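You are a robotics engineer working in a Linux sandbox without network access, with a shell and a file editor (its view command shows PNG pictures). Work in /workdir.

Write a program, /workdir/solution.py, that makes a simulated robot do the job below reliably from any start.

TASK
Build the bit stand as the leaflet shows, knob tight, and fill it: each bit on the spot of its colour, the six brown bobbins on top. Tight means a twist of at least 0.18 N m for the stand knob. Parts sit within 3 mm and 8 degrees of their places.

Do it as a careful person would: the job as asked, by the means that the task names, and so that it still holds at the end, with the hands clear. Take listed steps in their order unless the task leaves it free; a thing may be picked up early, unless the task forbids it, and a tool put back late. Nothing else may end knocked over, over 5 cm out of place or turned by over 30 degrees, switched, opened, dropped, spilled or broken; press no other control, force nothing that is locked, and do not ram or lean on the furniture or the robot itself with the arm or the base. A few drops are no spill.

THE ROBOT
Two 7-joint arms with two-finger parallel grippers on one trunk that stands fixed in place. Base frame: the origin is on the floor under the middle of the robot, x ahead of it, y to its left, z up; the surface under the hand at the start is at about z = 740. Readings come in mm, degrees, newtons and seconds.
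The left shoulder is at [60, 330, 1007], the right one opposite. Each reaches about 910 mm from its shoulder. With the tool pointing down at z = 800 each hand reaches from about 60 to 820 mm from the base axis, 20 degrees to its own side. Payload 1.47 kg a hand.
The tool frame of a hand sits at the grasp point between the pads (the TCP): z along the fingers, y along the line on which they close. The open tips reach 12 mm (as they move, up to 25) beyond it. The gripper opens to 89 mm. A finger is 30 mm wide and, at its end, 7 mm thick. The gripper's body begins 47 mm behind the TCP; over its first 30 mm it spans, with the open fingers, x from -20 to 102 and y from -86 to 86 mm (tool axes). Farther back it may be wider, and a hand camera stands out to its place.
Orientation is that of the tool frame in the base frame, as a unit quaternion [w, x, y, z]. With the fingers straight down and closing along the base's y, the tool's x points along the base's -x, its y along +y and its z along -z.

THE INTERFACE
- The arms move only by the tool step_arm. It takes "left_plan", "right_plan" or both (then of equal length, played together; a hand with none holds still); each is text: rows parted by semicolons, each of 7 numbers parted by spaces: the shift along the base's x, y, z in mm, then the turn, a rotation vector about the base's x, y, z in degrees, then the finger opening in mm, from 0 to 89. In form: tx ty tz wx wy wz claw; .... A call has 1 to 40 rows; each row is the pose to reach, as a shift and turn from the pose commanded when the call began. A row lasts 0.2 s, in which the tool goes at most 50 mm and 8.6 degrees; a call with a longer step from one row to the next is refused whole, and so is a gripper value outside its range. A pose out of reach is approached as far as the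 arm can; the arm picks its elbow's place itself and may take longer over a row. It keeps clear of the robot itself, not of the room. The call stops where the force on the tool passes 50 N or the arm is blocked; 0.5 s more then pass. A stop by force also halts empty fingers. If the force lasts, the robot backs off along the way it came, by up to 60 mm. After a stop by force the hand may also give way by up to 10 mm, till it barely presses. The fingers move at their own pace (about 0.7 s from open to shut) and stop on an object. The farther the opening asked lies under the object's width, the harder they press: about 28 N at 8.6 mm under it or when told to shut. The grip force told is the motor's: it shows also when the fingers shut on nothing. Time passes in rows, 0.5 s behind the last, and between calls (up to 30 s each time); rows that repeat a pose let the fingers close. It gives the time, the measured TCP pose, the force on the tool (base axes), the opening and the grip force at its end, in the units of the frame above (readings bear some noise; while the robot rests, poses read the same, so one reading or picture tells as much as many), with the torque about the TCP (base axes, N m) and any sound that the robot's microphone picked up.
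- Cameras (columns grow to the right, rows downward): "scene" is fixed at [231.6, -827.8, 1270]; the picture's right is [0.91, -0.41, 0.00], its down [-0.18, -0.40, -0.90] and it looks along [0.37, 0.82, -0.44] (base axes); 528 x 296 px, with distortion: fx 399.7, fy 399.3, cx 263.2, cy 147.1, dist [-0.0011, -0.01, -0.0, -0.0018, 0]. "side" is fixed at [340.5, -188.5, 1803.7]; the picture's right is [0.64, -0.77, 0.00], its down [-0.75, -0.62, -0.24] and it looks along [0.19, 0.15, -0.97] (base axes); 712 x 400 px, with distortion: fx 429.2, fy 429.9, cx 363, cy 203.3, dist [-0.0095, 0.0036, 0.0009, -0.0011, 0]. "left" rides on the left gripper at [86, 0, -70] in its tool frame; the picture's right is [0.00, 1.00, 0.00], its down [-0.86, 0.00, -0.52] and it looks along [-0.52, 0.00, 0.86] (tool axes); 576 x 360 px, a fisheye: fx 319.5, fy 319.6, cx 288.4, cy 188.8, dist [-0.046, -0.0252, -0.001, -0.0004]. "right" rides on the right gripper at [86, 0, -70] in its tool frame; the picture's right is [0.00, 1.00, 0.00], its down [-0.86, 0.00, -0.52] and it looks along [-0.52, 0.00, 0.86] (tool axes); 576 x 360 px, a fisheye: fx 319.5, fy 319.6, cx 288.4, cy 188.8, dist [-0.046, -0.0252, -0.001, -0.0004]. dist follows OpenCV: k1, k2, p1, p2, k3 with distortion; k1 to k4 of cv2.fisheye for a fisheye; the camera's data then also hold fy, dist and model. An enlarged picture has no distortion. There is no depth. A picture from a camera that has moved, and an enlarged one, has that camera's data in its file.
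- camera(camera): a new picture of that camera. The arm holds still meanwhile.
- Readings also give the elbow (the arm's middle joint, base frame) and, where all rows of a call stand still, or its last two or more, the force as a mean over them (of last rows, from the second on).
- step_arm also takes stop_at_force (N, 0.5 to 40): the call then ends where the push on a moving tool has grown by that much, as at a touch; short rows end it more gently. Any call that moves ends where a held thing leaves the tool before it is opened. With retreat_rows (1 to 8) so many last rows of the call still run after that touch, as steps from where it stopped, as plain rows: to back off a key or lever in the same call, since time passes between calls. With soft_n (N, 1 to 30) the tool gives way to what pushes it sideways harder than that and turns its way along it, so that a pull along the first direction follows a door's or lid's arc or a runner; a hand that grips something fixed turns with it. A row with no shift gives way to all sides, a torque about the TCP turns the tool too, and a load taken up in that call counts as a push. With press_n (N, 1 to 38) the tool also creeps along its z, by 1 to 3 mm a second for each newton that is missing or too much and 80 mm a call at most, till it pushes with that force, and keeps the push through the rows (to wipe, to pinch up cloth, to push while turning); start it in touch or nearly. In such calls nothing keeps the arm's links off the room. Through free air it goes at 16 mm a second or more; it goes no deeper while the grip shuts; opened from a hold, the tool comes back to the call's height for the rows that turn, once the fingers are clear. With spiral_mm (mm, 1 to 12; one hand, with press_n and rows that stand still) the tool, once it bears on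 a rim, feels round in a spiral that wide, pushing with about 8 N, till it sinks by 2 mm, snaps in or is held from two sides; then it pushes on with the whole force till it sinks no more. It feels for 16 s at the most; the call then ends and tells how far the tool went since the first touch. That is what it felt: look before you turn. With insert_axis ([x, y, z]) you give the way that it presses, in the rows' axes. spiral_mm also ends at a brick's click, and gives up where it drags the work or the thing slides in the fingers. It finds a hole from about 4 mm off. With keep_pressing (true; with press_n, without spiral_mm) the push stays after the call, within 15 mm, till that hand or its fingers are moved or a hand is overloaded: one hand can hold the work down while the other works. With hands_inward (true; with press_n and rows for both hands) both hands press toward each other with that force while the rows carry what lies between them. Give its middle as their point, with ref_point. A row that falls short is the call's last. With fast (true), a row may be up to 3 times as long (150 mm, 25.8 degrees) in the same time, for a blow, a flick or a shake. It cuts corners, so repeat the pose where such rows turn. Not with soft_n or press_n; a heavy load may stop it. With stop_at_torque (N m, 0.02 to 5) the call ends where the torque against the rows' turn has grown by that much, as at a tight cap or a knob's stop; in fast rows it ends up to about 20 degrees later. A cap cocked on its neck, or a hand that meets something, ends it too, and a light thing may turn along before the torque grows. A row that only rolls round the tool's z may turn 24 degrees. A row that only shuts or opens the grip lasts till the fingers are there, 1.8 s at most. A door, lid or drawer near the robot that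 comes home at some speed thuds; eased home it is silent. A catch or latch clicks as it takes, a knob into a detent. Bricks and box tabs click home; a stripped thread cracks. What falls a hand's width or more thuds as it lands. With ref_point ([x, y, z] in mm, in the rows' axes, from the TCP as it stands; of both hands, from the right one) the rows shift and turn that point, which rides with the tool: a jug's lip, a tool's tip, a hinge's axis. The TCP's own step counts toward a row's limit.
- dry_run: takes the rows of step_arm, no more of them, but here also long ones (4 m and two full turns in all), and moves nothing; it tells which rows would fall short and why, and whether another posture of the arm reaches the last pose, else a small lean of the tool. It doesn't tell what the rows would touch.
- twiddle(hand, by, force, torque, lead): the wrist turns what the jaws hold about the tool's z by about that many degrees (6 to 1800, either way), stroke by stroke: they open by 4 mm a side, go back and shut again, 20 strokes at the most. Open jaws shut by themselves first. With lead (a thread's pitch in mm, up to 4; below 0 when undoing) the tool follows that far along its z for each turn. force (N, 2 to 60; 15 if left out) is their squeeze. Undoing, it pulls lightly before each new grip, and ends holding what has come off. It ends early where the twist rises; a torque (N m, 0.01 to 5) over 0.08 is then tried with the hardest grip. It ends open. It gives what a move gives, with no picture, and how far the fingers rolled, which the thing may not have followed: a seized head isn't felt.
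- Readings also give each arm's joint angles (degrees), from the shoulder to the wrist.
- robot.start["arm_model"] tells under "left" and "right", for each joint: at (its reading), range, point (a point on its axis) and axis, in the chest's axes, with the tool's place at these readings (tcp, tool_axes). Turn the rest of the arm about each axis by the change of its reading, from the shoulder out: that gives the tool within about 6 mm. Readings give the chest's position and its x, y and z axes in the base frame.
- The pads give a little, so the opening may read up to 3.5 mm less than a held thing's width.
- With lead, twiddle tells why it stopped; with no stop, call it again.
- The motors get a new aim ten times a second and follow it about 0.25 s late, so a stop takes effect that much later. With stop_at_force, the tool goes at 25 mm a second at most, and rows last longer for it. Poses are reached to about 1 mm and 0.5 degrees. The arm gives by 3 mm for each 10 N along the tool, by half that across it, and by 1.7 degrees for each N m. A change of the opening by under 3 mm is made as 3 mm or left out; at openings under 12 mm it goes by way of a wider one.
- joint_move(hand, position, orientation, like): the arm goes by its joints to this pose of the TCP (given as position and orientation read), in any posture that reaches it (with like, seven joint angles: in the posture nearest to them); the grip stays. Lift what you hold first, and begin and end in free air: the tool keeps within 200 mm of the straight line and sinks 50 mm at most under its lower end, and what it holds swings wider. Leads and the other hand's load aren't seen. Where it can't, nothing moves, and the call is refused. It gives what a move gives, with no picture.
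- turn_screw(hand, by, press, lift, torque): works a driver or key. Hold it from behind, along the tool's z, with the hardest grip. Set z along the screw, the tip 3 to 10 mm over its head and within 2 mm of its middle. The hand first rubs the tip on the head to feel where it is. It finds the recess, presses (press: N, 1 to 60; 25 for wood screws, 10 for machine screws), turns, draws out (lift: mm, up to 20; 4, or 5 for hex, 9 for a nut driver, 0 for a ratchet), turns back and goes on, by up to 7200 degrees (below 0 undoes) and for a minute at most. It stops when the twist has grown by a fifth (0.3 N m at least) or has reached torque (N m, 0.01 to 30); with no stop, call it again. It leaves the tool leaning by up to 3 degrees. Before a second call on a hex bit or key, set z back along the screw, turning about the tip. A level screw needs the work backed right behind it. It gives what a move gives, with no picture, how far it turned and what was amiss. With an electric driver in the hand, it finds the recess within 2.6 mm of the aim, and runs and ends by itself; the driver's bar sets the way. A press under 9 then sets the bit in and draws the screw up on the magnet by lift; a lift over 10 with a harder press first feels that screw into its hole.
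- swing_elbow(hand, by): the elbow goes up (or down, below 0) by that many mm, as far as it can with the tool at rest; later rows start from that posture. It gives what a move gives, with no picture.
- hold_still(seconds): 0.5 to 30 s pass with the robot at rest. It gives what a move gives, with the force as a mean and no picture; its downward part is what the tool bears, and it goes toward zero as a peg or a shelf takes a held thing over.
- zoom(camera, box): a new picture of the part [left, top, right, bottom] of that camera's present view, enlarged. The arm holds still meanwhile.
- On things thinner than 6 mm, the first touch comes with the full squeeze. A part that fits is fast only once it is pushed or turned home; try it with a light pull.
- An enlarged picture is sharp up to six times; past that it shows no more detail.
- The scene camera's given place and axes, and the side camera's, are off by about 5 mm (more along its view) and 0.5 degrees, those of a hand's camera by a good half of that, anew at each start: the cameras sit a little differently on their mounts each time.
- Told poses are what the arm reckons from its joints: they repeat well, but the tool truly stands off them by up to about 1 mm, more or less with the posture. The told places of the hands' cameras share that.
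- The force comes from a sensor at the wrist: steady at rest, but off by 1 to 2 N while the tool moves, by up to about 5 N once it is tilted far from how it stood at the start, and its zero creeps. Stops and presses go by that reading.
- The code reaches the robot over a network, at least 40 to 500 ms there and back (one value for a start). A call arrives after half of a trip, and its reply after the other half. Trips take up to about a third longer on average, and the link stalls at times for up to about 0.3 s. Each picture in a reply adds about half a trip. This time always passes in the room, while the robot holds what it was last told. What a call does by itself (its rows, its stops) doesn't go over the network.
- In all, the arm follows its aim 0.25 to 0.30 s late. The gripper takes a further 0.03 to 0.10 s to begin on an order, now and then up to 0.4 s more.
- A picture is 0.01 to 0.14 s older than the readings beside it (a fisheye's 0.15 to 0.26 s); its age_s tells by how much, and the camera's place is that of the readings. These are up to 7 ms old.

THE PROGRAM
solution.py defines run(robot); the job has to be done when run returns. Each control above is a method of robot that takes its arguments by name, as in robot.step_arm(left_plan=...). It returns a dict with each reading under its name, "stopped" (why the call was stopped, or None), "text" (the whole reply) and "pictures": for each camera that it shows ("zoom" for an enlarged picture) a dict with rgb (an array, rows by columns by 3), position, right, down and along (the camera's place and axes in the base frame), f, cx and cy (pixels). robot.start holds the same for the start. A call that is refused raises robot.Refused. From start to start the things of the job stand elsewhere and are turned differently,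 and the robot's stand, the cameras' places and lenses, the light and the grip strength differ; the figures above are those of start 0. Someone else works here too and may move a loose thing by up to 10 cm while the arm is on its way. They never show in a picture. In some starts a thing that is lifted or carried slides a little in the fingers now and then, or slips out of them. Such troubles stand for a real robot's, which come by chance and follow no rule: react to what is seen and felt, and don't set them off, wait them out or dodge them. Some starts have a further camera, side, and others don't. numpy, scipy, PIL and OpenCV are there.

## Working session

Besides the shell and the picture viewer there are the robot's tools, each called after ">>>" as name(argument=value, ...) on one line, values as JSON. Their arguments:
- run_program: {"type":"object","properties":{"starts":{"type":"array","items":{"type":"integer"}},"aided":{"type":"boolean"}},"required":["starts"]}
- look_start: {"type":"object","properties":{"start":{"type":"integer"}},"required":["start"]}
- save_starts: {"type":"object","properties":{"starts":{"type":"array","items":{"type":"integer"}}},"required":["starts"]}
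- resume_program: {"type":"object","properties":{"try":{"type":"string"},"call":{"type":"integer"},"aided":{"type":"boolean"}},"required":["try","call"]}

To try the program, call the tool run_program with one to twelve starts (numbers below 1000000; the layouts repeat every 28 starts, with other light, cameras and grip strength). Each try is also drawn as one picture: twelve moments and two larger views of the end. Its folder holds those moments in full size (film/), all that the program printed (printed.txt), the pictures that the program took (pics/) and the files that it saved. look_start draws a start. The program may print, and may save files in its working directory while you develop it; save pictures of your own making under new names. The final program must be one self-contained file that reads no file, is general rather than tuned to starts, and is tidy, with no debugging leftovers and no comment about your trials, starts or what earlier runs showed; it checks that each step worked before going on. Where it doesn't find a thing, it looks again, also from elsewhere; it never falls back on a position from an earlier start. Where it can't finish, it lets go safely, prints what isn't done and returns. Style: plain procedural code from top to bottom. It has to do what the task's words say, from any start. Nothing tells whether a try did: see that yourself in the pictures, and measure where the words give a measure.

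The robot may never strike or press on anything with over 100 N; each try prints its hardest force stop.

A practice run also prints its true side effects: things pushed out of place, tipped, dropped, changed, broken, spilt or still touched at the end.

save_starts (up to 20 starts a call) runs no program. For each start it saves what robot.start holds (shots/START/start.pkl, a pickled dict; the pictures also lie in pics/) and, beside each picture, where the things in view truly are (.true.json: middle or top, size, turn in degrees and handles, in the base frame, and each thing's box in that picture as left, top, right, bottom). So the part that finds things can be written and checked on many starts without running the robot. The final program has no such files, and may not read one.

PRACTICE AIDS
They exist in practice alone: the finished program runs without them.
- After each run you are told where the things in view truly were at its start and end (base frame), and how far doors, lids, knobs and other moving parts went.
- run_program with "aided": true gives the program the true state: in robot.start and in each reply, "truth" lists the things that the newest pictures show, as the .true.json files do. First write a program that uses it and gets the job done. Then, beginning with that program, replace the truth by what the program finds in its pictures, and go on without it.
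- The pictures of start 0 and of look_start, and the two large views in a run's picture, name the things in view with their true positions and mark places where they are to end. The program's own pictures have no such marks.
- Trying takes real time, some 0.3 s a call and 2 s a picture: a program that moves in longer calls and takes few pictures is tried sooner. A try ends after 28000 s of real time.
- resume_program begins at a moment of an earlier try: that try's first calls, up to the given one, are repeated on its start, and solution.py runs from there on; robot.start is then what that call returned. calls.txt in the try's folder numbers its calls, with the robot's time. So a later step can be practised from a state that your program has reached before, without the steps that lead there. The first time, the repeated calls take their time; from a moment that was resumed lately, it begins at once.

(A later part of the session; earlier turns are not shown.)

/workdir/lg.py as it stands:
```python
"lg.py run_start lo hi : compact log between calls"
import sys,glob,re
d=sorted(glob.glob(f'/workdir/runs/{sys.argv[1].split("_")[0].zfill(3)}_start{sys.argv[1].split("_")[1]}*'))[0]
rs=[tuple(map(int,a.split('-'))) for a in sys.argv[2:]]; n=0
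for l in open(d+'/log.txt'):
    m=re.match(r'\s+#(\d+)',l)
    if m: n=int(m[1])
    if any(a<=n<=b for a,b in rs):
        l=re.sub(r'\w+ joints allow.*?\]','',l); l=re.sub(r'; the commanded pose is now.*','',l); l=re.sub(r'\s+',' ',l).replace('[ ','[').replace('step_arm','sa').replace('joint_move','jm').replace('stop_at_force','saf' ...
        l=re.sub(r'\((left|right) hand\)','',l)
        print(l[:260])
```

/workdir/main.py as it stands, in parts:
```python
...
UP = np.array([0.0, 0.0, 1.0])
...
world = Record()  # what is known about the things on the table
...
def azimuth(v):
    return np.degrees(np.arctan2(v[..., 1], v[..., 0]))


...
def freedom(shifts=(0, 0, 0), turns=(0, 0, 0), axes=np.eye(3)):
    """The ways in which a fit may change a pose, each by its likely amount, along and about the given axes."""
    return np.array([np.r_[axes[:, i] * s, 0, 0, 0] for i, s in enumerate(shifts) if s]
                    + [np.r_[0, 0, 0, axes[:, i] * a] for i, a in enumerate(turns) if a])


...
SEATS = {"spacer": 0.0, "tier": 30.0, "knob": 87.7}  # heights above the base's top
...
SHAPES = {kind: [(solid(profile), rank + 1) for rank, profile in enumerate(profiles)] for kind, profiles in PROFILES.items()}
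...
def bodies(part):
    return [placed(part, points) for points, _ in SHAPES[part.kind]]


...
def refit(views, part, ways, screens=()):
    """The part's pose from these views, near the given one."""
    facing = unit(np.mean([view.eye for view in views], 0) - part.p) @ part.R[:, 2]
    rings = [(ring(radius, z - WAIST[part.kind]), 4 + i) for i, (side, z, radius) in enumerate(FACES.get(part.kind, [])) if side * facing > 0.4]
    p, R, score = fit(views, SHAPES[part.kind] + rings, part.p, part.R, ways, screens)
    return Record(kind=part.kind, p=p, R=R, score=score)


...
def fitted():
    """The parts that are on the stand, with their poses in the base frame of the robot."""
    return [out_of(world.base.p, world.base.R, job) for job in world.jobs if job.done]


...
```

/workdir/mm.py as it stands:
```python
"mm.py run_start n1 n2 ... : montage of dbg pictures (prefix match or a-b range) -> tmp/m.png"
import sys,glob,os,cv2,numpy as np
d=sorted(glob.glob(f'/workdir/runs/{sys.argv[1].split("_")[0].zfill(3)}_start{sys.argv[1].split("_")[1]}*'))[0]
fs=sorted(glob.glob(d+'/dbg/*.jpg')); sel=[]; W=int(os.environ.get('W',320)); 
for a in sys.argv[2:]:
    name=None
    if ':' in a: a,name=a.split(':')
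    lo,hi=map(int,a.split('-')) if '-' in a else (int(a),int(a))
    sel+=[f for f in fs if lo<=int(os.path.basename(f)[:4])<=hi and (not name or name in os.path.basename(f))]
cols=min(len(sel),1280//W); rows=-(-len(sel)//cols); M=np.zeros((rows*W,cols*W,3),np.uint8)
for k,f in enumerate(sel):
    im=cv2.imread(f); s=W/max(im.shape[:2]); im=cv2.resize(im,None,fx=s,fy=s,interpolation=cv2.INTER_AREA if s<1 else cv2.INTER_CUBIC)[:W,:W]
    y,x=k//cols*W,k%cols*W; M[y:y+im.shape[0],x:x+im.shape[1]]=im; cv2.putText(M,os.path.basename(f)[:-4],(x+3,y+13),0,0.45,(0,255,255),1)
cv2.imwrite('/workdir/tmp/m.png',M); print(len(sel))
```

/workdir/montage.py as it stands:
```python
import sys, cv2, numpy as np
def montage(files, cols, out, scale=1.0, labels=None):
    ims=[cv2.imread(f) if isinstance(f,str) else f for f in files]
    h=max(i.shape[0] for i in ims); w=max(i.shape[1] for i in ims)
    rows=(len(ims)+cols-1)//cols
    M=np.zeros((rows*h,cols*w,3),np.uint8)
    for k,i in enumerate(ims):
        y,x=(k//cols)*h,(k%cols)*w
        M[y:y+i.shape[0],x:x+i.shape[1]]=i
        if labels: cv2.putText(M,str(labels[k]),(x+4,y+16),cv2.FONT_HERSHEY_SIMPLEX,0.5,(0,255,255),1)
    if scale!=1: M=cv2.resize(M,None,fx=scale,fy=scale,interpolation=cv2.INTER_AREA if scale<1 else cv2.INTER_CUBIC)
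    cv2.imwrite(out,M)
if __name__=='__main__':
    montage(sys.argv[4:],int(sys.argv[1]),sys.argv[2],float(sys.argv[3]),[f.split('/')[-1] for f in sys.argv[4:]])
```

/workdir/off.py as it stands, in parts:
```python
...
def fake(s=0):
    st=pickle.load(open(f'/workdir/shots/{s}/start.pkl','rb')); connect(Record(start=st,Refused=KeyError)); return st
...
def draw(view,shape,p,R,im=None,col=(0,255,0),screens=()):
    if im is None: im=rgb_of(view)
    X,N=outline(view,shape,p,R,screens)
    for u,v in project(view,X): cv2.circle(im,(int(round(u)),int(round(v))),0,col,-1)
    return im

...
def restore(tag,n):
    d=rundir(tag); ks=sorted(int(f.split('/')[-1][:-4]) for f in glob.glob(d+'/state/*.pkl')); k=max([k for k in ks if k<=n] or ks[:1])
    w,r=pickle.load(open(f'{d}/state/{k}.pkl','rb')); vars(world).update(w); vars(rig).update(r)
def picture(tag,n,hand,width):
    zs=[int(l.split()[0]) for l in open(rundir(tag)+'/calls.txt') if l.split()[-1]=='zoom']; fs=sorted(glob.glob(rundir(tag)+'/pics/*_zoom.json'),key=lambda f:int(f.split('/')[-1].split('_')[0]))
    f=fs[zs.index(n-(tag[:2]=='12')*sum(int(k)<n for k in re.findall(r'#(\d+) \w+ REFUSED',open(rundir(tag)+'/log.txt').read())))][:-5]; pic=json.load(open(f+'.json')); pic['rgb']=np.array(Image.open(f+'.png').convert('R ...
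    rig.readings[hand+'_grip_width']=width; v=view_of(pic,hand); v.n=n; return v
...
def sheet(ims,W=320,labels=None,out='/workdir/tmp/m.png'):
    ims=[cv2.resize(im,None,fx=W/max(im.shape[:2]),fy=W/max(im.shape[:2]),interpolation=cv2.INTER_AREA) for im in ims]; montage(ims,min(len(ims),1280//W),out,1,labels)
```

View /workdir/runs/015_start2/film.png

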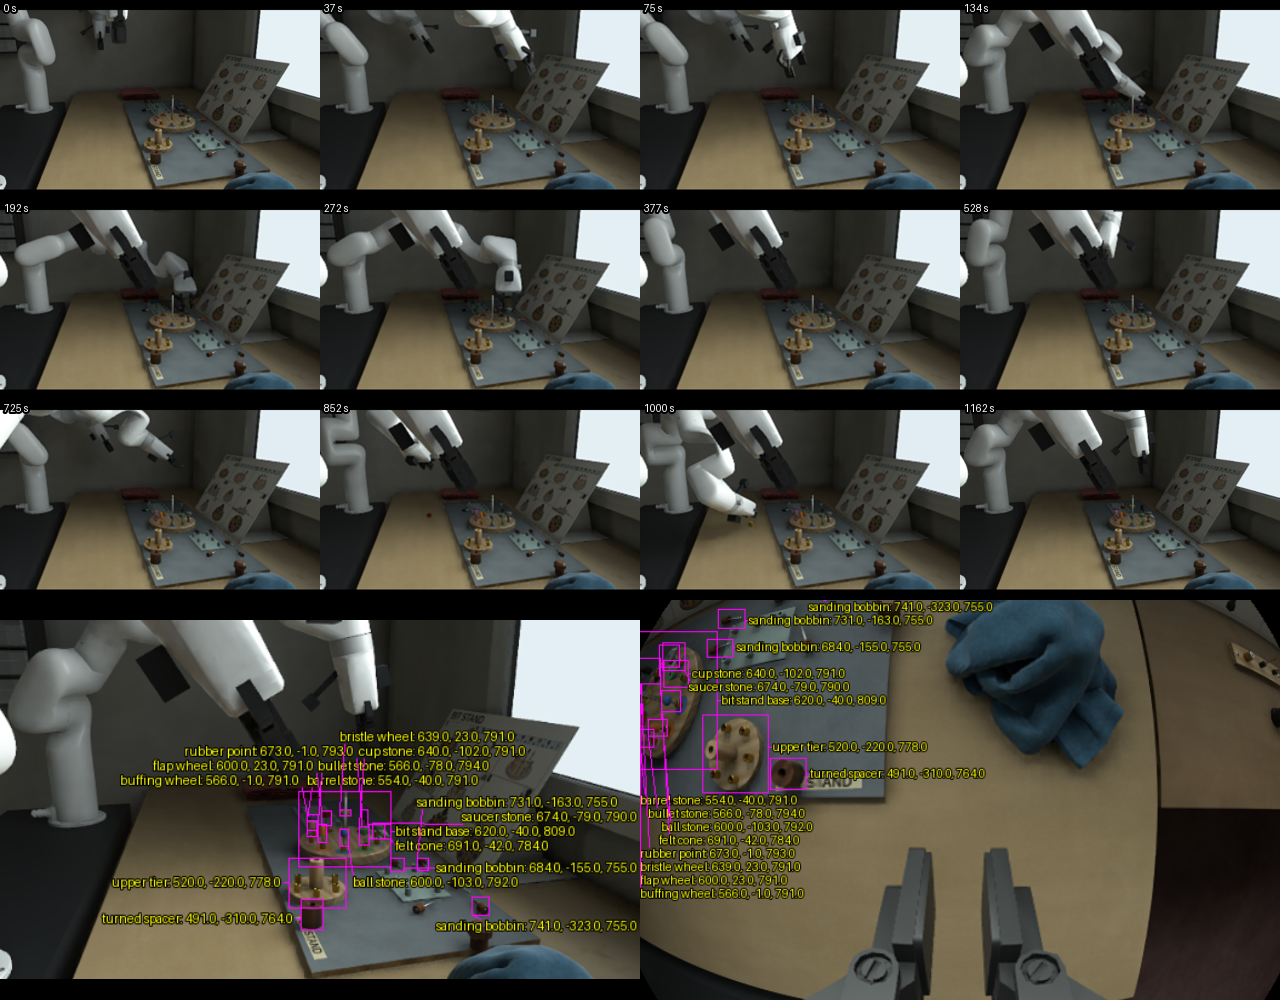

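```bash
cd /workdir; python lg.py 15_0 147-206
```

```text
 #147 sa l6 t248 p[612.3 -34.9 975. ] w27.1 g0.1 F[-0.8 0.8 -0.6] M0.03 J[29 26 1 86 16 54 130] 
=== knob call 147 t248 real 353 cpu 24 
 #148 jm l t252 p[419.8 500.1 1019.8] w27.1 g0.1 F[-0.5 0.7 -0.1] M-0.06 J[-24 -35 -6 149 18 40 -41] 
 #149 jm r t255 p[710. -386.3 981.2] w88.3 g0.0 F[0.8 0.2 -0.6] M-0.01 J[-10 16 4 109 32 24 -28] 
 #152 jm r t259 p[711.7 -292. 980.6] w88.3 g0.1 F[0.8 0.1 0. ] M-0.04 J[11 16 -6 109 -32 24 28] 
 stock 0.6s brown76@710,-407,755/0.0 knob74@766,-340,772/1.0 
 plan_fitting 0.2s <kind=knob p=[765.65 -339.81 771.71] R=[-0.01 0. 1. ] score=0.74> [[right, left], [right, <kind=knob p=[0. 0. 14.] R=[0. 0. -1.] lean=0 station=0.00>, [765.47 -339.75 785.71], z[0.01 -0. -1. ]]] 
 #155 sa r3 t263 p[711.7 -292. 980.8] w35.2 g0.0 F[0.8 0.1 0. ] M-0.04 J[11 16 -6 109 -32 24 28] 
 #156 jm r t265 p[735.4 -339.4 973.8] w35.2 g0.0 F[0.2 0.4 -0.5] M0.01 J[-1 47 1 48 -1 85 17] 
 #157 sa r6 {'saf': 5} t272 p[765.9 -340.5 818.5] w35.2 g0.0 F[0.3 0.4 0.3] M0.0 J[-1 59 0 51 -1 69 17] 
 fit hover_over n[159] d[-0.71 0.59 0.19] t[0.35 1.12 0. ] s0.62 
 fit hover_over n[159] d[0.04 -0.01 0.06] t[-0. 0.03 0. ] s0.62 
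 #160 sa r1 t274 p[764.5 -338.9 817.6] w35.2 g0.0 F[0.2 0.1 0.2] M0.01 J[-1 60 0 49 0 71 17] 
 #161 sa r12 {'saf': 3} t278 p[764.9 -339.2 786.6] w35.2 g0.1 F[0.5 0.7 0.3] M0.01 J[-1 62 0 50 0 67 17] 
 #162 sa r3 t279 p[764.9 -339.1 786.7] w29.2 g27.9 F[0.4 0.2 0.4] M0.01 J[-1 63 0 50 0 68 17] 
 #163 sa r2 t280 p[764.5 -339.1 836.2] w29.2 g27.9 F[0.2 0.3 -0.7] M0.01 J[-1 60 0 47 0 74 17] 
 fit check_grip n[165] d[-0.97 0.28 -0.27] t[0.3 -0.54 -0. ] s0.75 
 fit check_grip n[165] d[-0.98 0.28 -0.28] t[0.35 -0.55 -0.01] s0.75 
 grip <kind=knob p=[-0.86 0.02 14.92] R=[-0. 0.01 -1. ] lean=0 station=0.00 hand=right> 
 #166 sa r6 t284 p[736.9 -339. 975.1] w29.2 g27.9 F[0.6 0.2 0.3] M0.01 J[-1 50 0 42 0 88 17] 
 #167 jm r t285 p[626. 8.8 974.3] w29.2 g28.2 F[0.5 0.7 0.2] M0.01 J[30 42 2 55 -2 83 56] 
 #168 sa r6 {'saf': 5} t288 p[627.9 8. 928.5] w29.2 g28.1 F[0.4 0.6 0.1] M0.01 J[30 42 2 63 -2 76 56] 
 #171 sa r2 t291 p[596.5 -58.6 928. ] w29.2 g27.5 F[0.7 0.3 0. ] M0.01 J[26 28 2 86 -1 67 52] 
 fit find_rod n[170, 173] d[0.76 0.04 0.28] t[0. 0. 0.] s0.74 
 #174 sa r1 t294 p[616.2 -41.4 921.9] w29.2 g27.5 F[0.5 0.4 -0.5] M0.01 J[26 34 2 78 -1 69 52] 
 fit check_grip n[176] d[0.05 0.01 0.04] t[-0.07 0.07 -0. ] s0.66 
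 fit check_grip n[176] d[0.08 -0.02 0.09] t[-0.07 0.11 -0. ] s0.67 
 grip <kind=knob p=[-0.82 -0. 14.88] R=[-0. 0.01 -1. ] lean=0 station=0.00 hand=right> 
 #177 sa r1 t296 p[616.5 -41. 912.1] w29.2 g27.9 F[0.3 0. -0.1] M0.02 J[26 34 2 79 -1 68 52] 
 #178 sa r10 {'saf': 3} t298 p[616.7 -40.6 905.3] w29.2 g28.1 F[0.2 0. 0. ] M0.02 J[26 34 2 79 -1 67 52] STOP row 6 : touch; the commanded pose now lies on the row's line, as far along as the tool got 
 #179 twiddle r {'by': 1800, 'force': 15, 'torque': 0.05, 'lead': 1.25} t368 p[612. -38.1 903.3] w43.6 g0.0 F[0.4 0.4 0.5] M0.01 J[19 34 12 80 -7 66 -5] STOP the twist at the wrist rose to the torque asked for fingers rolled: 839.0|strokes: 8 
 #180 sa l3 t369 p[419.9 500.2 1020.1] w0.0 g21.0 F[-0.6 0.2 -0.5] M-0.02 J[-24 -34 -6 149 18 40 -41] 
 #181 jm l t372 p[611.4 47.1 974.9] w0.0 g22.0 F[-0.9 0.1 -0.7] M0.08 J[13 21 5 95 38 58 -92] 
 #182 sa l6 {'saf': 5} t375 p[611.5 45.6 937.1] w0.0 g21.8 F[-0.9 0.6 -0.1] M0.06 J[13 23 6 98 40 54 -95] STOP row 2 : touch; the commanded pose now lies on the row's line, as far along as the tool got 
knob: the left hand did not get where it was sent 
 #183 sa l6 t377 p[610.2 43.4 975.5] w0.0 g21.6 F[-0.5 0. -0.2] M0.04 J[13 21 6 96 38 58 -91] 
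 #184 jm l t379 p[419.7 500. 1020. ] w0.0 g21.9 F[-0.8 0.4 -0.3] M-0.04 J[-26 -34 -5 149 19 41 -43] 
 #185 sa r6 t381 p[611.2 -38.4 975.2] w43.6 g0.1 F[0.5 0.7 0. ] M0.01 J[20 32 12 71 -6 78 -6] 
 #186 jm r t383 p[585.1 -104.9 980.3] w43.6 g0.1 F[0.5 0.7 -0.3] M-0.02 J[19 1 3 126 40 22 -35] 
 #189 jm r t388 p[541.2 -23.1 980.2] w43.6 g0.0 F[0.9 0.6 -0.6] M-0.04 J[28 1 6 127 -40 22 35] 
 fit find_base n[188, 191] d[0.28 0.19 0. ] t[0. 0. 0.83] s0.74 
 fit find_base n[188, 191] d[0.01 -0.01 0. ] t[0. 0. 0.01] s0.80 
 #192 jm r t392 p[634.4 6.1 974.3] w43.6 g0.0 F[1.2 0.7 0. ] M0.02 J[30 45 1 51 0 85 68] 
 #193 sa r6 {'saf': 5} t394 p[636.4 7.7 928.6] w43.6 g0.1 F[0.5 0.4 0. ] M0.01 J[30 44 1 59 0 77 68] 
 #196 sa r2 t398 p[590.6 -50.6 928.2] w43.6 g0.0 F[0.4 0.8 0.1] M0.02 J[27 27 0 87 0 66 65] 
 fit find_rod n[195, 198] d[-0.18 -0.15 0.19] t[0. 0. 0.] s0.65 
 #199 sa r1 t400 p[613.6 -37.9 920.8] w43.6 g0.1 F[0.8 0.5 -0.2] M0.02 J[28 33 0 78 0 69 66] 
 fit check_grip n[201] d[-0.05 0.1 0.06] t[0.2 0.01 0. ] s0.06 
 fit check_grip n[201] d[-0.72 1.63 1.37] t[0.7 -0.97 -0. ] s0.15 
 fit check_grip n[201] d[4.43 -1.92 -5.79] t[-14.17 -5.16 0.39] s0.29 
knob: the knob part is not to be seen in the fingers 
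 #202 sa r6 t404 p[614.1 -38.1 975.2] w43.6 g0.0 F[0.6 0.8 -0.3] M0.01 J[28 32 0 71 0 77 66] 
 #203 jm r t406 p[530.8 -218.8 974.4] w43.6 g0.0 F[0.9 0.6 0. ] M0.01 J[13 3 0 112 0 65 13] 
 #204 sa r6 {'saf': 5} t414 p[532.5 -219.3 801.7] w43.6 g0.1 F[0.8 0.7 -0.2] M0.02 J[13 18 0 124 0 39 14] 
 #205 sa r9 {'saf': 2} t417 p[532. -220.4 785.7] w43.6 g0.0 F[0.8 0.7 -0.1] M0.01 J[13 20 0 125 0 36 14] 
 #206 sa r3 t418 p[531.9 -220.4 785.7] w34.8 g0.0 F[0.8 0.7 -0.2] M0.01 J[13 20 0 125 0 36 14] 
```

```bash
cd /workdir; W=320 python mm.py 15_0 170 173 176 188 191 195 198 201; grep -n twiddle runs/012_start*/log.txt | cut -c1-420
```

```text
8
runs/012_start0/log.txt:2298:   #2625 twiddle r {'by': 1800, 'force': 15, 'torque': 0.06, 'lead': 1.25} t4112 p[615.9 -39.4 897. ] w43.6 g0.3 F[-0.7  0.4 -0.9] J[ 40  36 -18  79  12  68 159]  hardest press of base, trunk or arm so far: 124 N|stops so far: 24|fingers rolled: 1000.0|strokes: 7
runs/012_start0/log.txt:2300:   #2626 twiddle r {'by': 1800, 'force': 15, 'torque': 0.06, 'lead': 1.25} t4176 p[615.9 -37.6 895.6] w42.4 g0.0 F[-0.6  0.5 -1.2] J[ 41  36 -19  80  13  66 159]  hardest press of base, trunk or arm so far: 124 N|stops so far: 24|fingers rolled: 900.0|strokes: 6
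runs/012_start0/log.txt:2302:   #2627 twiddle r {'by': 1800, 'force': 15, 'torque': 0.06, 'lead': 1.25} t4212 p[614.2 -35.9 894.6] w42.4 g0.1 F[-1.   0.1 -1.2] J[20 36 11 79 -6 66  1] STOP the twist at the wrist rose to the torque asked for hardest press of base, trunk or arm so far: 124 N|stops so far: 24|fingers rolled: 232.0|strokes: 4|stopped: the twist at the wrist rose to the torque asked for
```

View /workdir/tmp/m.png

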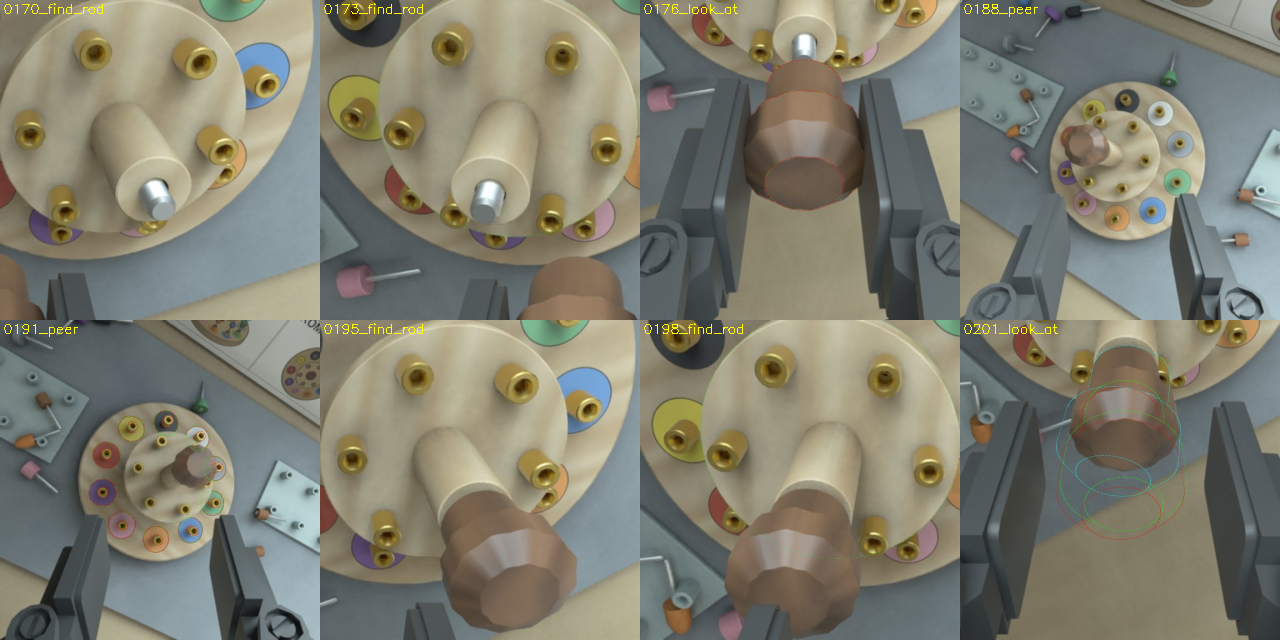

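```bash
cd /workdir; cat > t19.py <<'E'
from off import *
fake(0); restore('15_0',207)
vs=[picture('15_0',n,'right',43.6) for n in (195,198,201)]
b=world.base; print(b.p,azimuth(b.R[:,0]))
k=Record(kind='knob',p=b.p+(SEATS['knob']+23+2)*UP,R=np.eye(3))
for _ in range(2):
    k=refit(vs,k,np.vstack([freedom((1,1,3)),freedom(turns=(1,1,0))])); print(k.p-b.p-23*UP,k.R[:,2],k.score)
t=Record(kind='tier',p=b.p+(30+46)*UP,R=[j for j in fitted() if j.kind=='tier'][0].R)
for _ in range(2):
    t=refit(vs,t,np.vstack([freedom((1,1,1)),freedom(turns=(1,1,8))]),bodies(k)); print(t.p-b.p-46*UP,t.R[:,2],t.score)
sheet([draw(v,SHAPES['tier'],t.p,t.R,draw(v,SHAPES['knob'],k.p,k.R),(0,0,255),bodies(k)) for v in vs],426)
E
python t19.py
```

```text
[613.11 -37.47 769.86] -13.160344121192049
[-0.28  0.63 93.14] [ 0.01 -0.    1.  ] 0.5828691124916077
[-0.27  0.63 93.16] [ 0.01 -0.    1.  ] 0.5829126834869385
[-0.34  0.28 30.38] [-0.01  0.    1.  ] 0.6444069743156433
[-0.33  0.33 30.33] [-0.01  0.01  1.  ] 0.6448375582695007
```

```bash
cd /workdir; tail -2 runs/015_start2/calls.txt; grep -c REFUSED runs/015_start2/log.txt; grep REFUSED runs/015_start2/log.txt | cut -c1-250; python lg.py 15_2 67-175
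```

```text
624 1159.9 s zoom
625 1161.9 s step_arm
3
   #138 joint_move REFUSED it found no way there; nothing moved
   #396 joint_move REFUSED it found no way there; nothing moved
   #611 joint_move REFUSED it found no way there; nothing moved
 #68 jm l t113 p[672.2 69.7 980.4] w88.9 g0.1 F[-0.1 0.9 0. ] M-0.07 J[28 18 -4 106 -30 25 26] 
 #71 jm l t116 p[702.7 159.8 981. ] w88.9 g0.0 F[0.1 0.3 0.3] M-0.02 J[6 18 7 106 29 24 -26] 
 stock 2.9s brown82@718,118,756/-0.0 pink81@685,130,757/-0.0 purple76@702,148,760/-0.0 grey65@729,97,760/0.0 
 plan_fitting 0.4s <kind=grey p=[728.8 96.93 760.16] R=[-1. -0.06 0.01] score=0.65> [[right, left], [left, <kind=grey p=[-13. 0. 14.] R=[-0.57 0. -0.82] lean=35 station=0.00>, [725.15 94.27 778.72], z[0.81 0.12 -0.58]]] 
 #74 sa l3 t123 p[702.7 159.9 980.9] w26.3 g0.0 F[0. 0.4 0. ] M-0.03 J[7 18 7 106 29 24 -25] 
 #75 jm l t126 p[724.9 94.3 975.2] w26.3 g0.1 F[-0.4 0.1 0.1] M-0.02 J[33 25 -12 100 -73 22 85] 
 #76 sa l6 {'saf': 5} t134 p[725.6 94.1 810.3] w26.3 g0.0 F[-0.3 0.4 -0.1] M-0.05 J[36 44 -18 94 -100 18 121] 
 fit hover_over n[78] d[-0.66 0.22 -0.52] t[0.04 -0.61 0.1 ] s0.56 
 fit hover_over n[78] d[0.1 0.05 -0.45] t[0.02 -0.37 0.01] s0.56 
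 #79 sa l1 t136 p[723.9 94.7 809.2] w26.3 g0.1 F[-0.1 0.1 0.3] M-0.01 J[37 44 -18 95 -104 19 125] 
 #80 sa l12 {'saf': 3} t140 p[724.4 94.8 777.9] w26.3 g0.0 F[-0.3 0.6 0.3] M-0.07 J[36 48 -17 93 -108 20 130] 
 #81 sa l3 t141 p[724.5 94.8 778. ] w21.6 g27.8 F[-0.4 0.3 0.3] M-0.05 J[36 48 -17 93 -108 20 130] 
 #82 sa l2 t142 p[724.4 95. 827.5] w21.6 g27.8 F[-0.1 0.6 -0.1] M-0.07 J[36 41 -17 96 -101 19 121] 
 fit check_grip n[84] d[-0.32 -0.24 2.15] t[-0.07 1.14 0.15] s0.74 
 fit check_grip n[84] d[-0.34 -0.25 2.23] t[-0.07 1.19 0.16] s0.74 
 grip <kind=grey p=[-11.7 -0.06 12.44] R=[-0.55 0. -0.83] lean=35 station=0.00 hand=left> 
grey bit: the grey bit cannot be fitted as it is held 
 #85 sa l6 t146 p[724.5 94.6 974.3] w21.6 g28.1 F[0.1 0. -0.6] M-0.01 J[33 25 -13 100 -76 22 89] 
 #86 jm l t148 p[766.5 155.6 990.8] w21.2 g27.8 F[-0.6 0. 0.2] M0.0 J[16 36 0 71 -15 51 -7] 
 #87 jm l t150 p[749.4 110.5 1005. ] w21.2 g27.6 F[-0.2 0.5 -0.2] M0.0 J[8 42 6 58 16 66 -54] 
 #88 jm l t152 p[712.4 55.6 974.7] w21.2 g28.2 F[-0.6 0.6 -0.1] M0.1 J[0 54 14 52 46 81 -102] 
 #89 sa l6 {'saf': 5} t160 p[715.1 54.9 791.5] w21.2 g27.9 F[-0.4 0.1 0. ] M0.05 J[0 69 16 53 45 70 -114] 
 #90 sa l9 {'saf': 2} t163 p[716.1 54.9 778.8] w21.2 g27.7 F[-0.3 -0.2 0.4] M0.04 J[0 71 16 51 45 70 -114] STOP row 9 : touch; the commanded pose now lies on the row's line, as far along as the tool got 
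 #91 sa l3 t164 p[716.1 54.9 778.8] w26.6 g0.1 F[-0.2 -0.2 0. ] M0.02 J[0 71 16 51 45 70 -114] 
 #92 sa l6 t166 p[713.3 55.7 975.2] w26.6 g0.1 F[-0.2 0.2 0. ] M0.03 J[-1 55 18 51 43 80 -101] 
=== grey bit call 92 t166 real 204 cpu 22 
 #93 sa l3 t168 p[713.2 55.7 974.9] w88.9 g0.0 F[-0.2 0.5 -0.1] M0.03 J[-1 55 18 51 43 80 -101] 
 #94 jm l t170 p[711. 51.6 988.9] w88.9 g0.0 F[-0.3 0.1 0.4] M0.02 J[17 33 6 75 5 53 -36] 
 #95 jm l t172 p[642.1 15.8 981.2] w88.9 g0.1 F[-0.2 -0.2 0. ] M0.01 J[36 17 -6 106 -32 25 28] 
 #98 jm l t176 p[679.3 99.2 980. ] w88.9 g0.1 F[-0.3 -0.3 0. ] M0.04 J[14 17 6 108 25 22 -22] 
 stock 2.7s pink81@685,130,757/-0.0 brown81@718,116,758/0.0 orange69@756,-26,757/-0.4 grey64@714,50,760/-0.0 
 plan_fitting 0.4s <kind=grey p=[714.47 50.12 760.12] R=[0.19 0.98 -0. ] score=0.64> [[right, left], [left, <kind=grey p=[-9. 0. 17.] R=[-0.5 0. -0.87] lean=30 station=0.00>, [716.36 60.22 776.38], z[-0.16 -0.85 -0.5 ]]] 
 #101 sa l3 t182 p[679.7 99.3 979.9] w26.6 g0.1 F[-0.2 0. -0.1] M0.01 J[14 17 6 108 24 22 -21] 
 #102 jm l t184 p[714.3 60.7 974.7] w26.6 g0.2 F[-0.2 0.1 -0.2] M0.03 J[-2 56 16 50 48 82 -103] 
 #103 sa l6 {'saf': 5} t192 p[716.8 59.6 808.9] w26.6 g0.1 F[0.1 -0.1 0.4] M-0.01 J[-1 70 16 50 47 74 -114] 
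 fit hover_over n[105] d[-0.18 0.51 -0.8 ] t[-0.3 0.06 -0. ] s0.65 
 fit hover_over n[105] d[-0.01 -0.03 -0.14] t[0.02 -0. 0. ] s0.65 
 #106 sa l1 t194 p[716.1 61.2 808. ] w26.6 g0.2 F[-0.5 0.2 0.2] M0.07 J[-1 70 16 51 47 74 -115] 
 #107 sa l12 {'saf': 3} t198 p[716.4 61. 775.5] w26.6 g0.1 F[-0.6 0. 0.3] M0.09 J[-1 75 17 48 46 74 -116] 
 #108 sa l3 t199 p[716.4 60.8 774.4] w21.2 g27.6 F[-0.4 0.1 0.3] M0.06 J[-1 75 17 47 46 74 -116] 
 #109 sa l2 t200 p[716.4 61.5 824. ] w21.2 g27.9 F[-0.5 0.2 0. ] M0.08 J[-2 69 17 52 46 75 -114] 
 fit check_grip n[111] d[-0.21 0.03 1.06] t[-0.46 0.09 0.8 ] s0.73 
 fit check_grip n[111] d[-0.21 0.02 1.03] t[-0.41 0.09 0.81] s0.73 
 grip <kind=grey p=[-8.08 0.21 16.75] R=[-0.51 0.01 -0.86] lean=30 station=0.00 hand=left> 
grey bit: the grey bit cannot be fitted as it is held 
 #112 sa l6 t204 p[712.9 61.5 974.7] w21.2 g28.5 F[-0.4 0. 0. ] M0.06 J[-2 56 16 51 47 82 -103] 
 #113 jm l t205 p[717.1 60.8 975.4] w21.2 g27.5 F[-0.6 0.1 -0.2] M0.08 J[-2 57 16 48 47 83 -102] 
 #114 sa l6 {'saf': 5} t213 p[717.1 62.2 790.5] w21.2 g27.7 F[-0.1 -0.3 -0.1] M0.01 J[-1 72 17 49 46 74 -115] 
 #115 sa l9 {'saf': 2} t216 p[717. 62.2 774.6] w21.2 g28.1 F[-0.3 0.1 0.2] M0.06 J[-1 75 17 48 45 73 -116] STOP row 9 : touch; the commanded pose now lies on the row's line, as far along as the tool got 
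 #116 sa l3 t217 p[717. 62.2 774.6] w26.6 g0.1 F[-0.4 0.2 -0.2] M0.06 J[-1 75 17 48 45 73 -116] 
 #117 sa l6 t219 p[716.9 61.9 974. ] w26.6 g0.0 F[-0.4 0. -0.3] M0.05 J[-3 58 19 49 44 82 -102] 
=== grey bit call 117 t219 real 276 cpu 25 
 #118 sa l3 t221 p[717. 61.5 974.6] w88.9 g0.1 F[-0.1 0.2 -0.2] M0.02 J[-3 58 19 48 44 82 -102] 
 #119 jm l t223 p[716.6 53.8 985.7] w88.9 g0.1 F[0.2 0.2 0.3] M-0.01 J[15 34 7 75 10 52 -40] 
 #120 jm l t225 p[647.3 29. 979.7] w88.9 g0.0 F[-0.3 0.3 0. ] M-0.03 J[34 17 -6 108 -25 22 22] 
 #123 jm l t228 p[679.6 101.3 980.4] w88.9 g0.0 F[-0.4 -0.2 0. ] M0.05 J[13 17 6 108 26 23 -23] 
 stock 2.9s pink77@685,130,757/-0.0 brown77@718,116,759/0.0 orange76@755,-26,756/0.0 grey64@716,51,760/-0.0 
 plan_fitting 0.3s <kind=grey p=[715.52 51.45 760.11] R=[0.18 0.98 -0. ] score=0.64> [[right, left], [left, <kind=grey p=[-9. 0. 20.] R=[-0.57 0. -0.82] lean=35 station=0.00>, [717.52 62.54 778.93], z[-0.15 -0.81 -0.57]]] 
 #126 sa l3 t235 p[679.5 101.4 980.2] w26.3 g0.1 F[-0.4 0.1 0. ] M0.02 J[13 17 6 108 26 23 -23] 
 #127 jm l t237 p[711.5 63.4 974.7] w26.3 g0.0 F[-0.7 0.3 -0.1] M0.09 J[0 54 14 52 44 82 -102] 
 #128 sa l6 {'saf': 5} t244 p[717.6 62.2 811. ] w26.3 g0.0 F[-0.4 0.2 0.3] M0.05 J[0 67 15 53 44 72 -112] 
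 fit hover_over n[130] d[-0.07 0.48 -0.41] t[0.2 -0.04 -0.08] s0.60 
 fit hover_over n[130] d[0. -0.02 -0.08] t[-0.05 0.01 0.01] s0.60 
 #131 sa l1 t247 p[717.7 62.3 811.1] w26.3 g0.0 F[-0.5 0.4 0.3] M0.07 J[0 67 15 53 44 72 -112] 
 #132 sa l12 {'saf': 3} t250 p[717.9 62.7 778. ] w26.3 g0.1 F[-0.6 0.1 0.2] M0.08 J[0 71 15 51 44 71 -114] 
 #133 sa l3 t251 p[717.9 62.7 778.1] w21.2 g27.9 F[-0.6 0.1 -0.2] M0.08 J[0 71 15 51 44 71 -114] 
 #134 sa l2 t252 p[717.7 62.6 827.2] w21.2 g27.6 F[-0.5 -0.4 -0.1] M0.05 J[0 66 15 54 43 72 -111] 
 fit check_grip n[136] d[-0.19 0.82 1.54] t[0.23 -0.04 0.72] s0.79 
 fit check_grip n[136] d[-0.2 0.85 1.66] t[0.28 -0.05 0.75] s0.80 
 grip <kind=grey p=[-7.87 0.34 18.08] R=[-0.57 0.01 -0.82] lean=35 station=0.00 hand=left> 
 #137 sa l6 t256 p[710.8 63.6 974.8] w21.2 g28.2 F[-0.2 -0.4 -0.9] M0.02 J[0 53 14 52 44 81 -102] 
 #138 jm REFUSED it found no way there; nothing moved 
 #138 jm l t259 p[690.3 2. 982.9] w21.2 g28.3 F[-0.1 0.1 0.2] M0.01 J[9 52 11 48 37 80 -6] 
 #139 jm l t261 p[661.2 -56.9 974.8] w21.2 g27.9 F[-0.2 0. -0.4] M0.03 J[19 52 7 46 30 79 91] 
 #140 sa l6 {'saf': 5} t266 p[677.4 -63.1 871.2] w21.2 g27.6 F[-0.6 0.2 0. ] M0.05 J[19 60 7 48 30 70 86] 
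 fit check_grip n[142] d[-0.05 0.2 -0.89] t[-0.43 -0.16 0. ] s0.81 
 fit check_grip n[142] d[-0.6 -1.32 -1.49] t[0.07 -0.53 0. ] s0.86 
 grip <kind=grey p=[-7.22 0.21 18.71] R=[-0.57 0.01 -0.82] lean=35 station=0.00 hand=left> 
 fit sight_stand n[142] d[-0. -0.02 -0.07] t[0. 0. 0.26] s0.81 
 #143 sa l1 {'saf': 4} t270 p[677.1 -62.6 835.1] w21.2 g28.0 F[-0.2 0.3 0.1] M0.02 J[19 62 8 50 31 67 83] 
 fit check_grip n[145] d[-0.14 0.04 -0.27] t[0.25 -0.37 0. ] s0.82 
 fit check_grip n[145] d[-0.31 -0.45 -0.43] t[0.54 -0.51 0.01] s0.83 
 grip <kind=grey p=[-7.06 0.06 18.93] R=[-0.57 0. -0.82] lean=35 station=0.00 hand=left> 
 fit sight_stand n[142, 145] d[0.22 0.26 0.4 ] t[0. 0. 0.08] s0.77 
 fit insert_bit n[145] d[-0.06 -0.16 0.35] t[0. 0. 0.] s0.73 
 #146 sa l1 t272 p[678.1 -62.9 834. ] w21.2 g28.0 F[0. 0.5 0.2] M0.02 J[19 63 8 49 31 67 83] 
 #147 sa l10 {'saf': 9} t275 p[679.1 -62.3 830.2] w21.2 g27.3 F[0. 0.6 1.5] M0.02 J[19 63 8 49 31 67 83] STOP row 8 : touch; the commanded pose now lies on the row's line, as far along as the tool got 
 #148 sa l1 t276 p[677.9 -63.3 833.8] w21.2 g28.0 F[-0.7 0.5 -0.3] M0.06 J[20 63 8 49 31 67 83] 
 fit check_grip n[150] d[-0.06 -0.09 0.02] t[-0.68 0.09 -0.01] s0.79 
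 fit check_grip n[150] d[-0.54 -1.67 -0.47] t[0.06 -0.14 0. ] s0.84 
 grip <kind=grey p=[-6.92 0.03 18.59] R=[-0.56 0. -0.83] lean=35 station=0.00 hand=left> 
 fit insert_bit n[150] d[0.15 0.03 -0.16] t[0. 0. 0.] s0.74 
 #151 sa l1 t278 p[678.2 -62.3 834.1] w21.2 g28.1 F[-0.4 0.4 0.1] M0.04 J[19 62 8 50 31 67 83] 
 #152 sa l10 {'saf': 9} t280 p[678.6 -62.5 827.3] w21.2 g27.8 F[-0.8 0.9 -0.1] M0.06 J[19 63 8 50 31 66 83] STOP row 9 : touch; the commanded pose now lies on the row's line, as far along as the tool got 
 #153 sa l1 t281 p[677.3 -62.5 834.2] w21.2 g27.8 F[-0.1 0.3 -0.2] M0.01 J[19 62 8 50 31 67 83] 
 fit check_grip n[155] d[0.02 0.07 0.19] t[2.5 -0.32 0.03] s0.82 
 fit check_grip n[155] d[-0.14 -0.5 0.01] t[3.03 -0.43 0.04] s0.83 
 grip <kind=grey p=[-6.97 0.03 18.39] R=[-0.6 0.01 -0.8 ] lean=35 station=0.00 hand=left> 
 fit insert_bit n[155] d[-0.18 -0.06 0.23] t[0. 0. 0.] s0.75 
 #156 sa l1 t284 p[677.1 -65. 833.9] w21.2 g27.8 F[-0.3 0.4 0. ] M0.04 J[19 63 8 49 32 67 83] 
 fit check_grip n[158] d[0.03 0. -0.08] t[0.56 -0.12 0. ] s0.82 
 fit check_grip n[158] d[-0.02 -0.19 -0.13] t[0.73 -0.15 0. ] s0.82 
 grip <kind=grey p=[-6.92 0.06 18.44] R=[-0.6 0.01 -0.8 ] lean=35 station=0.00 hand=left> 
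 fit insert_bit n[158] d[0.19 0.04 -0.2 ] t[0. 0. 0.] s0.76 
 #159 sa l1 t286 p[678.1 -66. 832.7] w21.2 g28.4 F[-0.4 0.3 0.3] M0.04 J[19 64 8 48 31 68 83] 
 fit check_grip n[161] d[0.03 -0.02 0.01] t[0.11 0.01 0. ] s0.82 
 fit check_grip n[161] d[0.02 -0.03 0.01] t[0.13 0.01 0. ] s0.81 
 grip <kind=grey p=[-6.93 0.09 18.44] R=[-0.61 0.01 -0.8 ] lean=35 station=0.00 hand=left> 
 fit insert_bit n[161] d[-0.1 0.06 -0.06] t[0. 0. 0.] s0.77 
 #162 sa l1 t289 p[677.2 -65.1 833.8] w21.2 g28.0 F[-0.2 0.1 0.1] M0.02 J[19 63 8 49 31 67 83] 
 #163 sa l10 {'saf': 9} t291 p[677.6 -65. 829.8] w21.2 g28.2 F[0.1 0.6 1.2] M0.05 J[19 64 8 49 31 67 83] STOP row 7 : touch; the commanded pose now lies on the row's line, as far along as the tool got 
 #164 sa l1 t292 p[677.2 -64.9 832.8] w21.2 g27.8 F[-0.3 0.2 -0.1] M0.02 J[19 63 8 49 31 67 83] 
 fit check_grip n[166] d[0.02 0.09 0.16] t[0.39 -0.11 -0. ] s0.82 
 fit check_grip n[166] d[0.2 0.68 0.31] t[0.18 -0.02 0. ] s0.83 
 grip <kind=grey p=[-7.47 0.08 19.1 ] R=[-0.61 0.01 -0.79] lean=35 station=0.00 hand=left> 
 fit insert_bit n[166] d[0.36 -0.24 0.28] t[0. 0. 0.] s0.74 
 #167 sa l1 t294 p[678.7 -61.8 833.7] w21.2 g27.9 F[-0.2 0. -0.1] M0.02 J[19 63 8 49 31 68 83] 
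 fit check_grip n[169] d[0. 0.09 0.03] t[-0.18 0.01 -0. ] s0.82 
 fit check_grip n[169] d[0.13 0.5 0.13] t[-0.38 0.07 -0. ] s0.83 
 grip <kind=grey p=[-7.42 0.05 19.03] R=[-0.61 0.01 -0.79] lean=35 station=0.00 hand=left> 
 fit insert_bit n[169] d[0.01 0.07 -0.15] t[0. 0. 0.] s0.76 
 #170 sa l1 t296 p[678.9 -60.8 834.1] w21.2 g27.8 F[-0.1 -0.1 -0.1] M0.0 J[18 63 8 49 31 68 83] 
 #171 sa l10 {'saf': 9} t299 p[679. -61. 816.7] w21.2 g28.0 F[-2.2 0.6 4.1] M0.03 J[18 65 9 49 32 66 82] 
 #172 sa l3 t301 p[679. -61.1 816.8] w27.4 g0.1 F[-0.3 -0.2 -0.1] M0.03 J[18 65 8 49 32 66 82] 
 #173 sa l1 t302 p[679.3 -60.4 839.7] w27.4 g0.1 F[-0.4 0.1 0.3] M0.04 J[18 63 8 49 31 68 83] 
```

```bash
cd /workdir; W=426 python mm.py 15_2 142 145 150 155 166 169; python lg.py 15_2 176-630 | grep "saf': 9\|===\|saf': 12\|saf': 18\|seen_in" | cut -c1-130
```

```text
6
=== green bit call 176 t306 real 416 cpu 30 
 #203 sa l11 {'saf': 9} t356 p[631.1 -108.1 819.9] w18.7 g28.0 F[-2. 1. 3.9] M0.0 J[45 55 -3 62 -23 57 -99] 
=== blue bit call 208 t362 real 491 cpu 34 
 #237 sa l10 {'saf': 9} t416 p[579.5 -101.1 814.9] w15.5 g27.5 F[-1.4 1.1 4.1] M0.0 J[52 38 -11 100 -41 22 -106] 
=== orange bit call 242 t422 real 575 cpu 37 
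=== orange bit call 267 t479 real 649 cpu 40 
 #298 sa l11 {'saf': 9} t545 p[559.7 -60.1 817. ] w12.2 g27.9 F[-1.8 0.6 3.4] M0.02 J[28 31 10 111 42 16 110] 
=== pink bit call 303 t551 real 745 cpu 43 
=== pink bit call 327 t606 real 817 cpu 47 
 #358 sa r10 {'saf': 9} t666 p[555.6 -23.1 832.6] w15.5 g27.9 F[0.1 -0.3 0.6] M-0.05 J[42 48 -2 70 -20 85 -41] STOP row 5 : touch;
 #369 sa r10 {'saf': 9} t676 p[554.6 -21.6 819.8] w15.5 g27.6 F[0. 1.6 4.4] M-0.02 J[42 48 -2 71 -20 82 -40] 
=== purple bit call 374 t683 real 920 cpu 50 
 #405 sa r10 {'saf': 9} t744 p[559.8 13.9 818.3] w21.2 g27.6 F[0.5 -0.1 3.5] M-0.06 J[48 48 -3 75 -31 76 -54] 
=== red bit call 410 t750 real 1000 cpu 53 
=== red bit call 433 t793 real 1049 cpu 56 
=== red bit call 459 t852 real 1124 cpu 58 
 #489 sa l11 {'saf': 9} t911 p[601. 39.4 816.7] w18.4 g27.9 F[-1.9 0.8 4.2] M0.03 J[14 34 8 100 38 44 79] 
=== yellow bit call 494 t918 real 1207 cpu 61 
=== yellow bit call 518 t970 real 1269 cpu 63 
 #549 sa l10 {'saf': 9} t1029 p[647.8 38. 817.4] w20.2 g27.6 F[-1. 0.6 3.4] M0.02 J[12 50 7 72 28 65 70] 
=== black bit call 554 t1035 real 1341 cpu 66 
 #586 sa r10 {'saf': 9} t1095 p[680.9 -21.5 816. ] w11.5 g28.1 F[-0.7 -0.9 2.6] M0.02 J[11 60 8 57 30 70 73] 
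=== white bit call 591 t1101 real 1424 cpu 69 
 #620 sa l10 {'saf': 9} t1156 p[663.9 -38.5 819.8] w11.5 g27.8 F[-0.4 0.3 0.9] M-0.01 J[33 49 1 72 -10 49 -148] 
```

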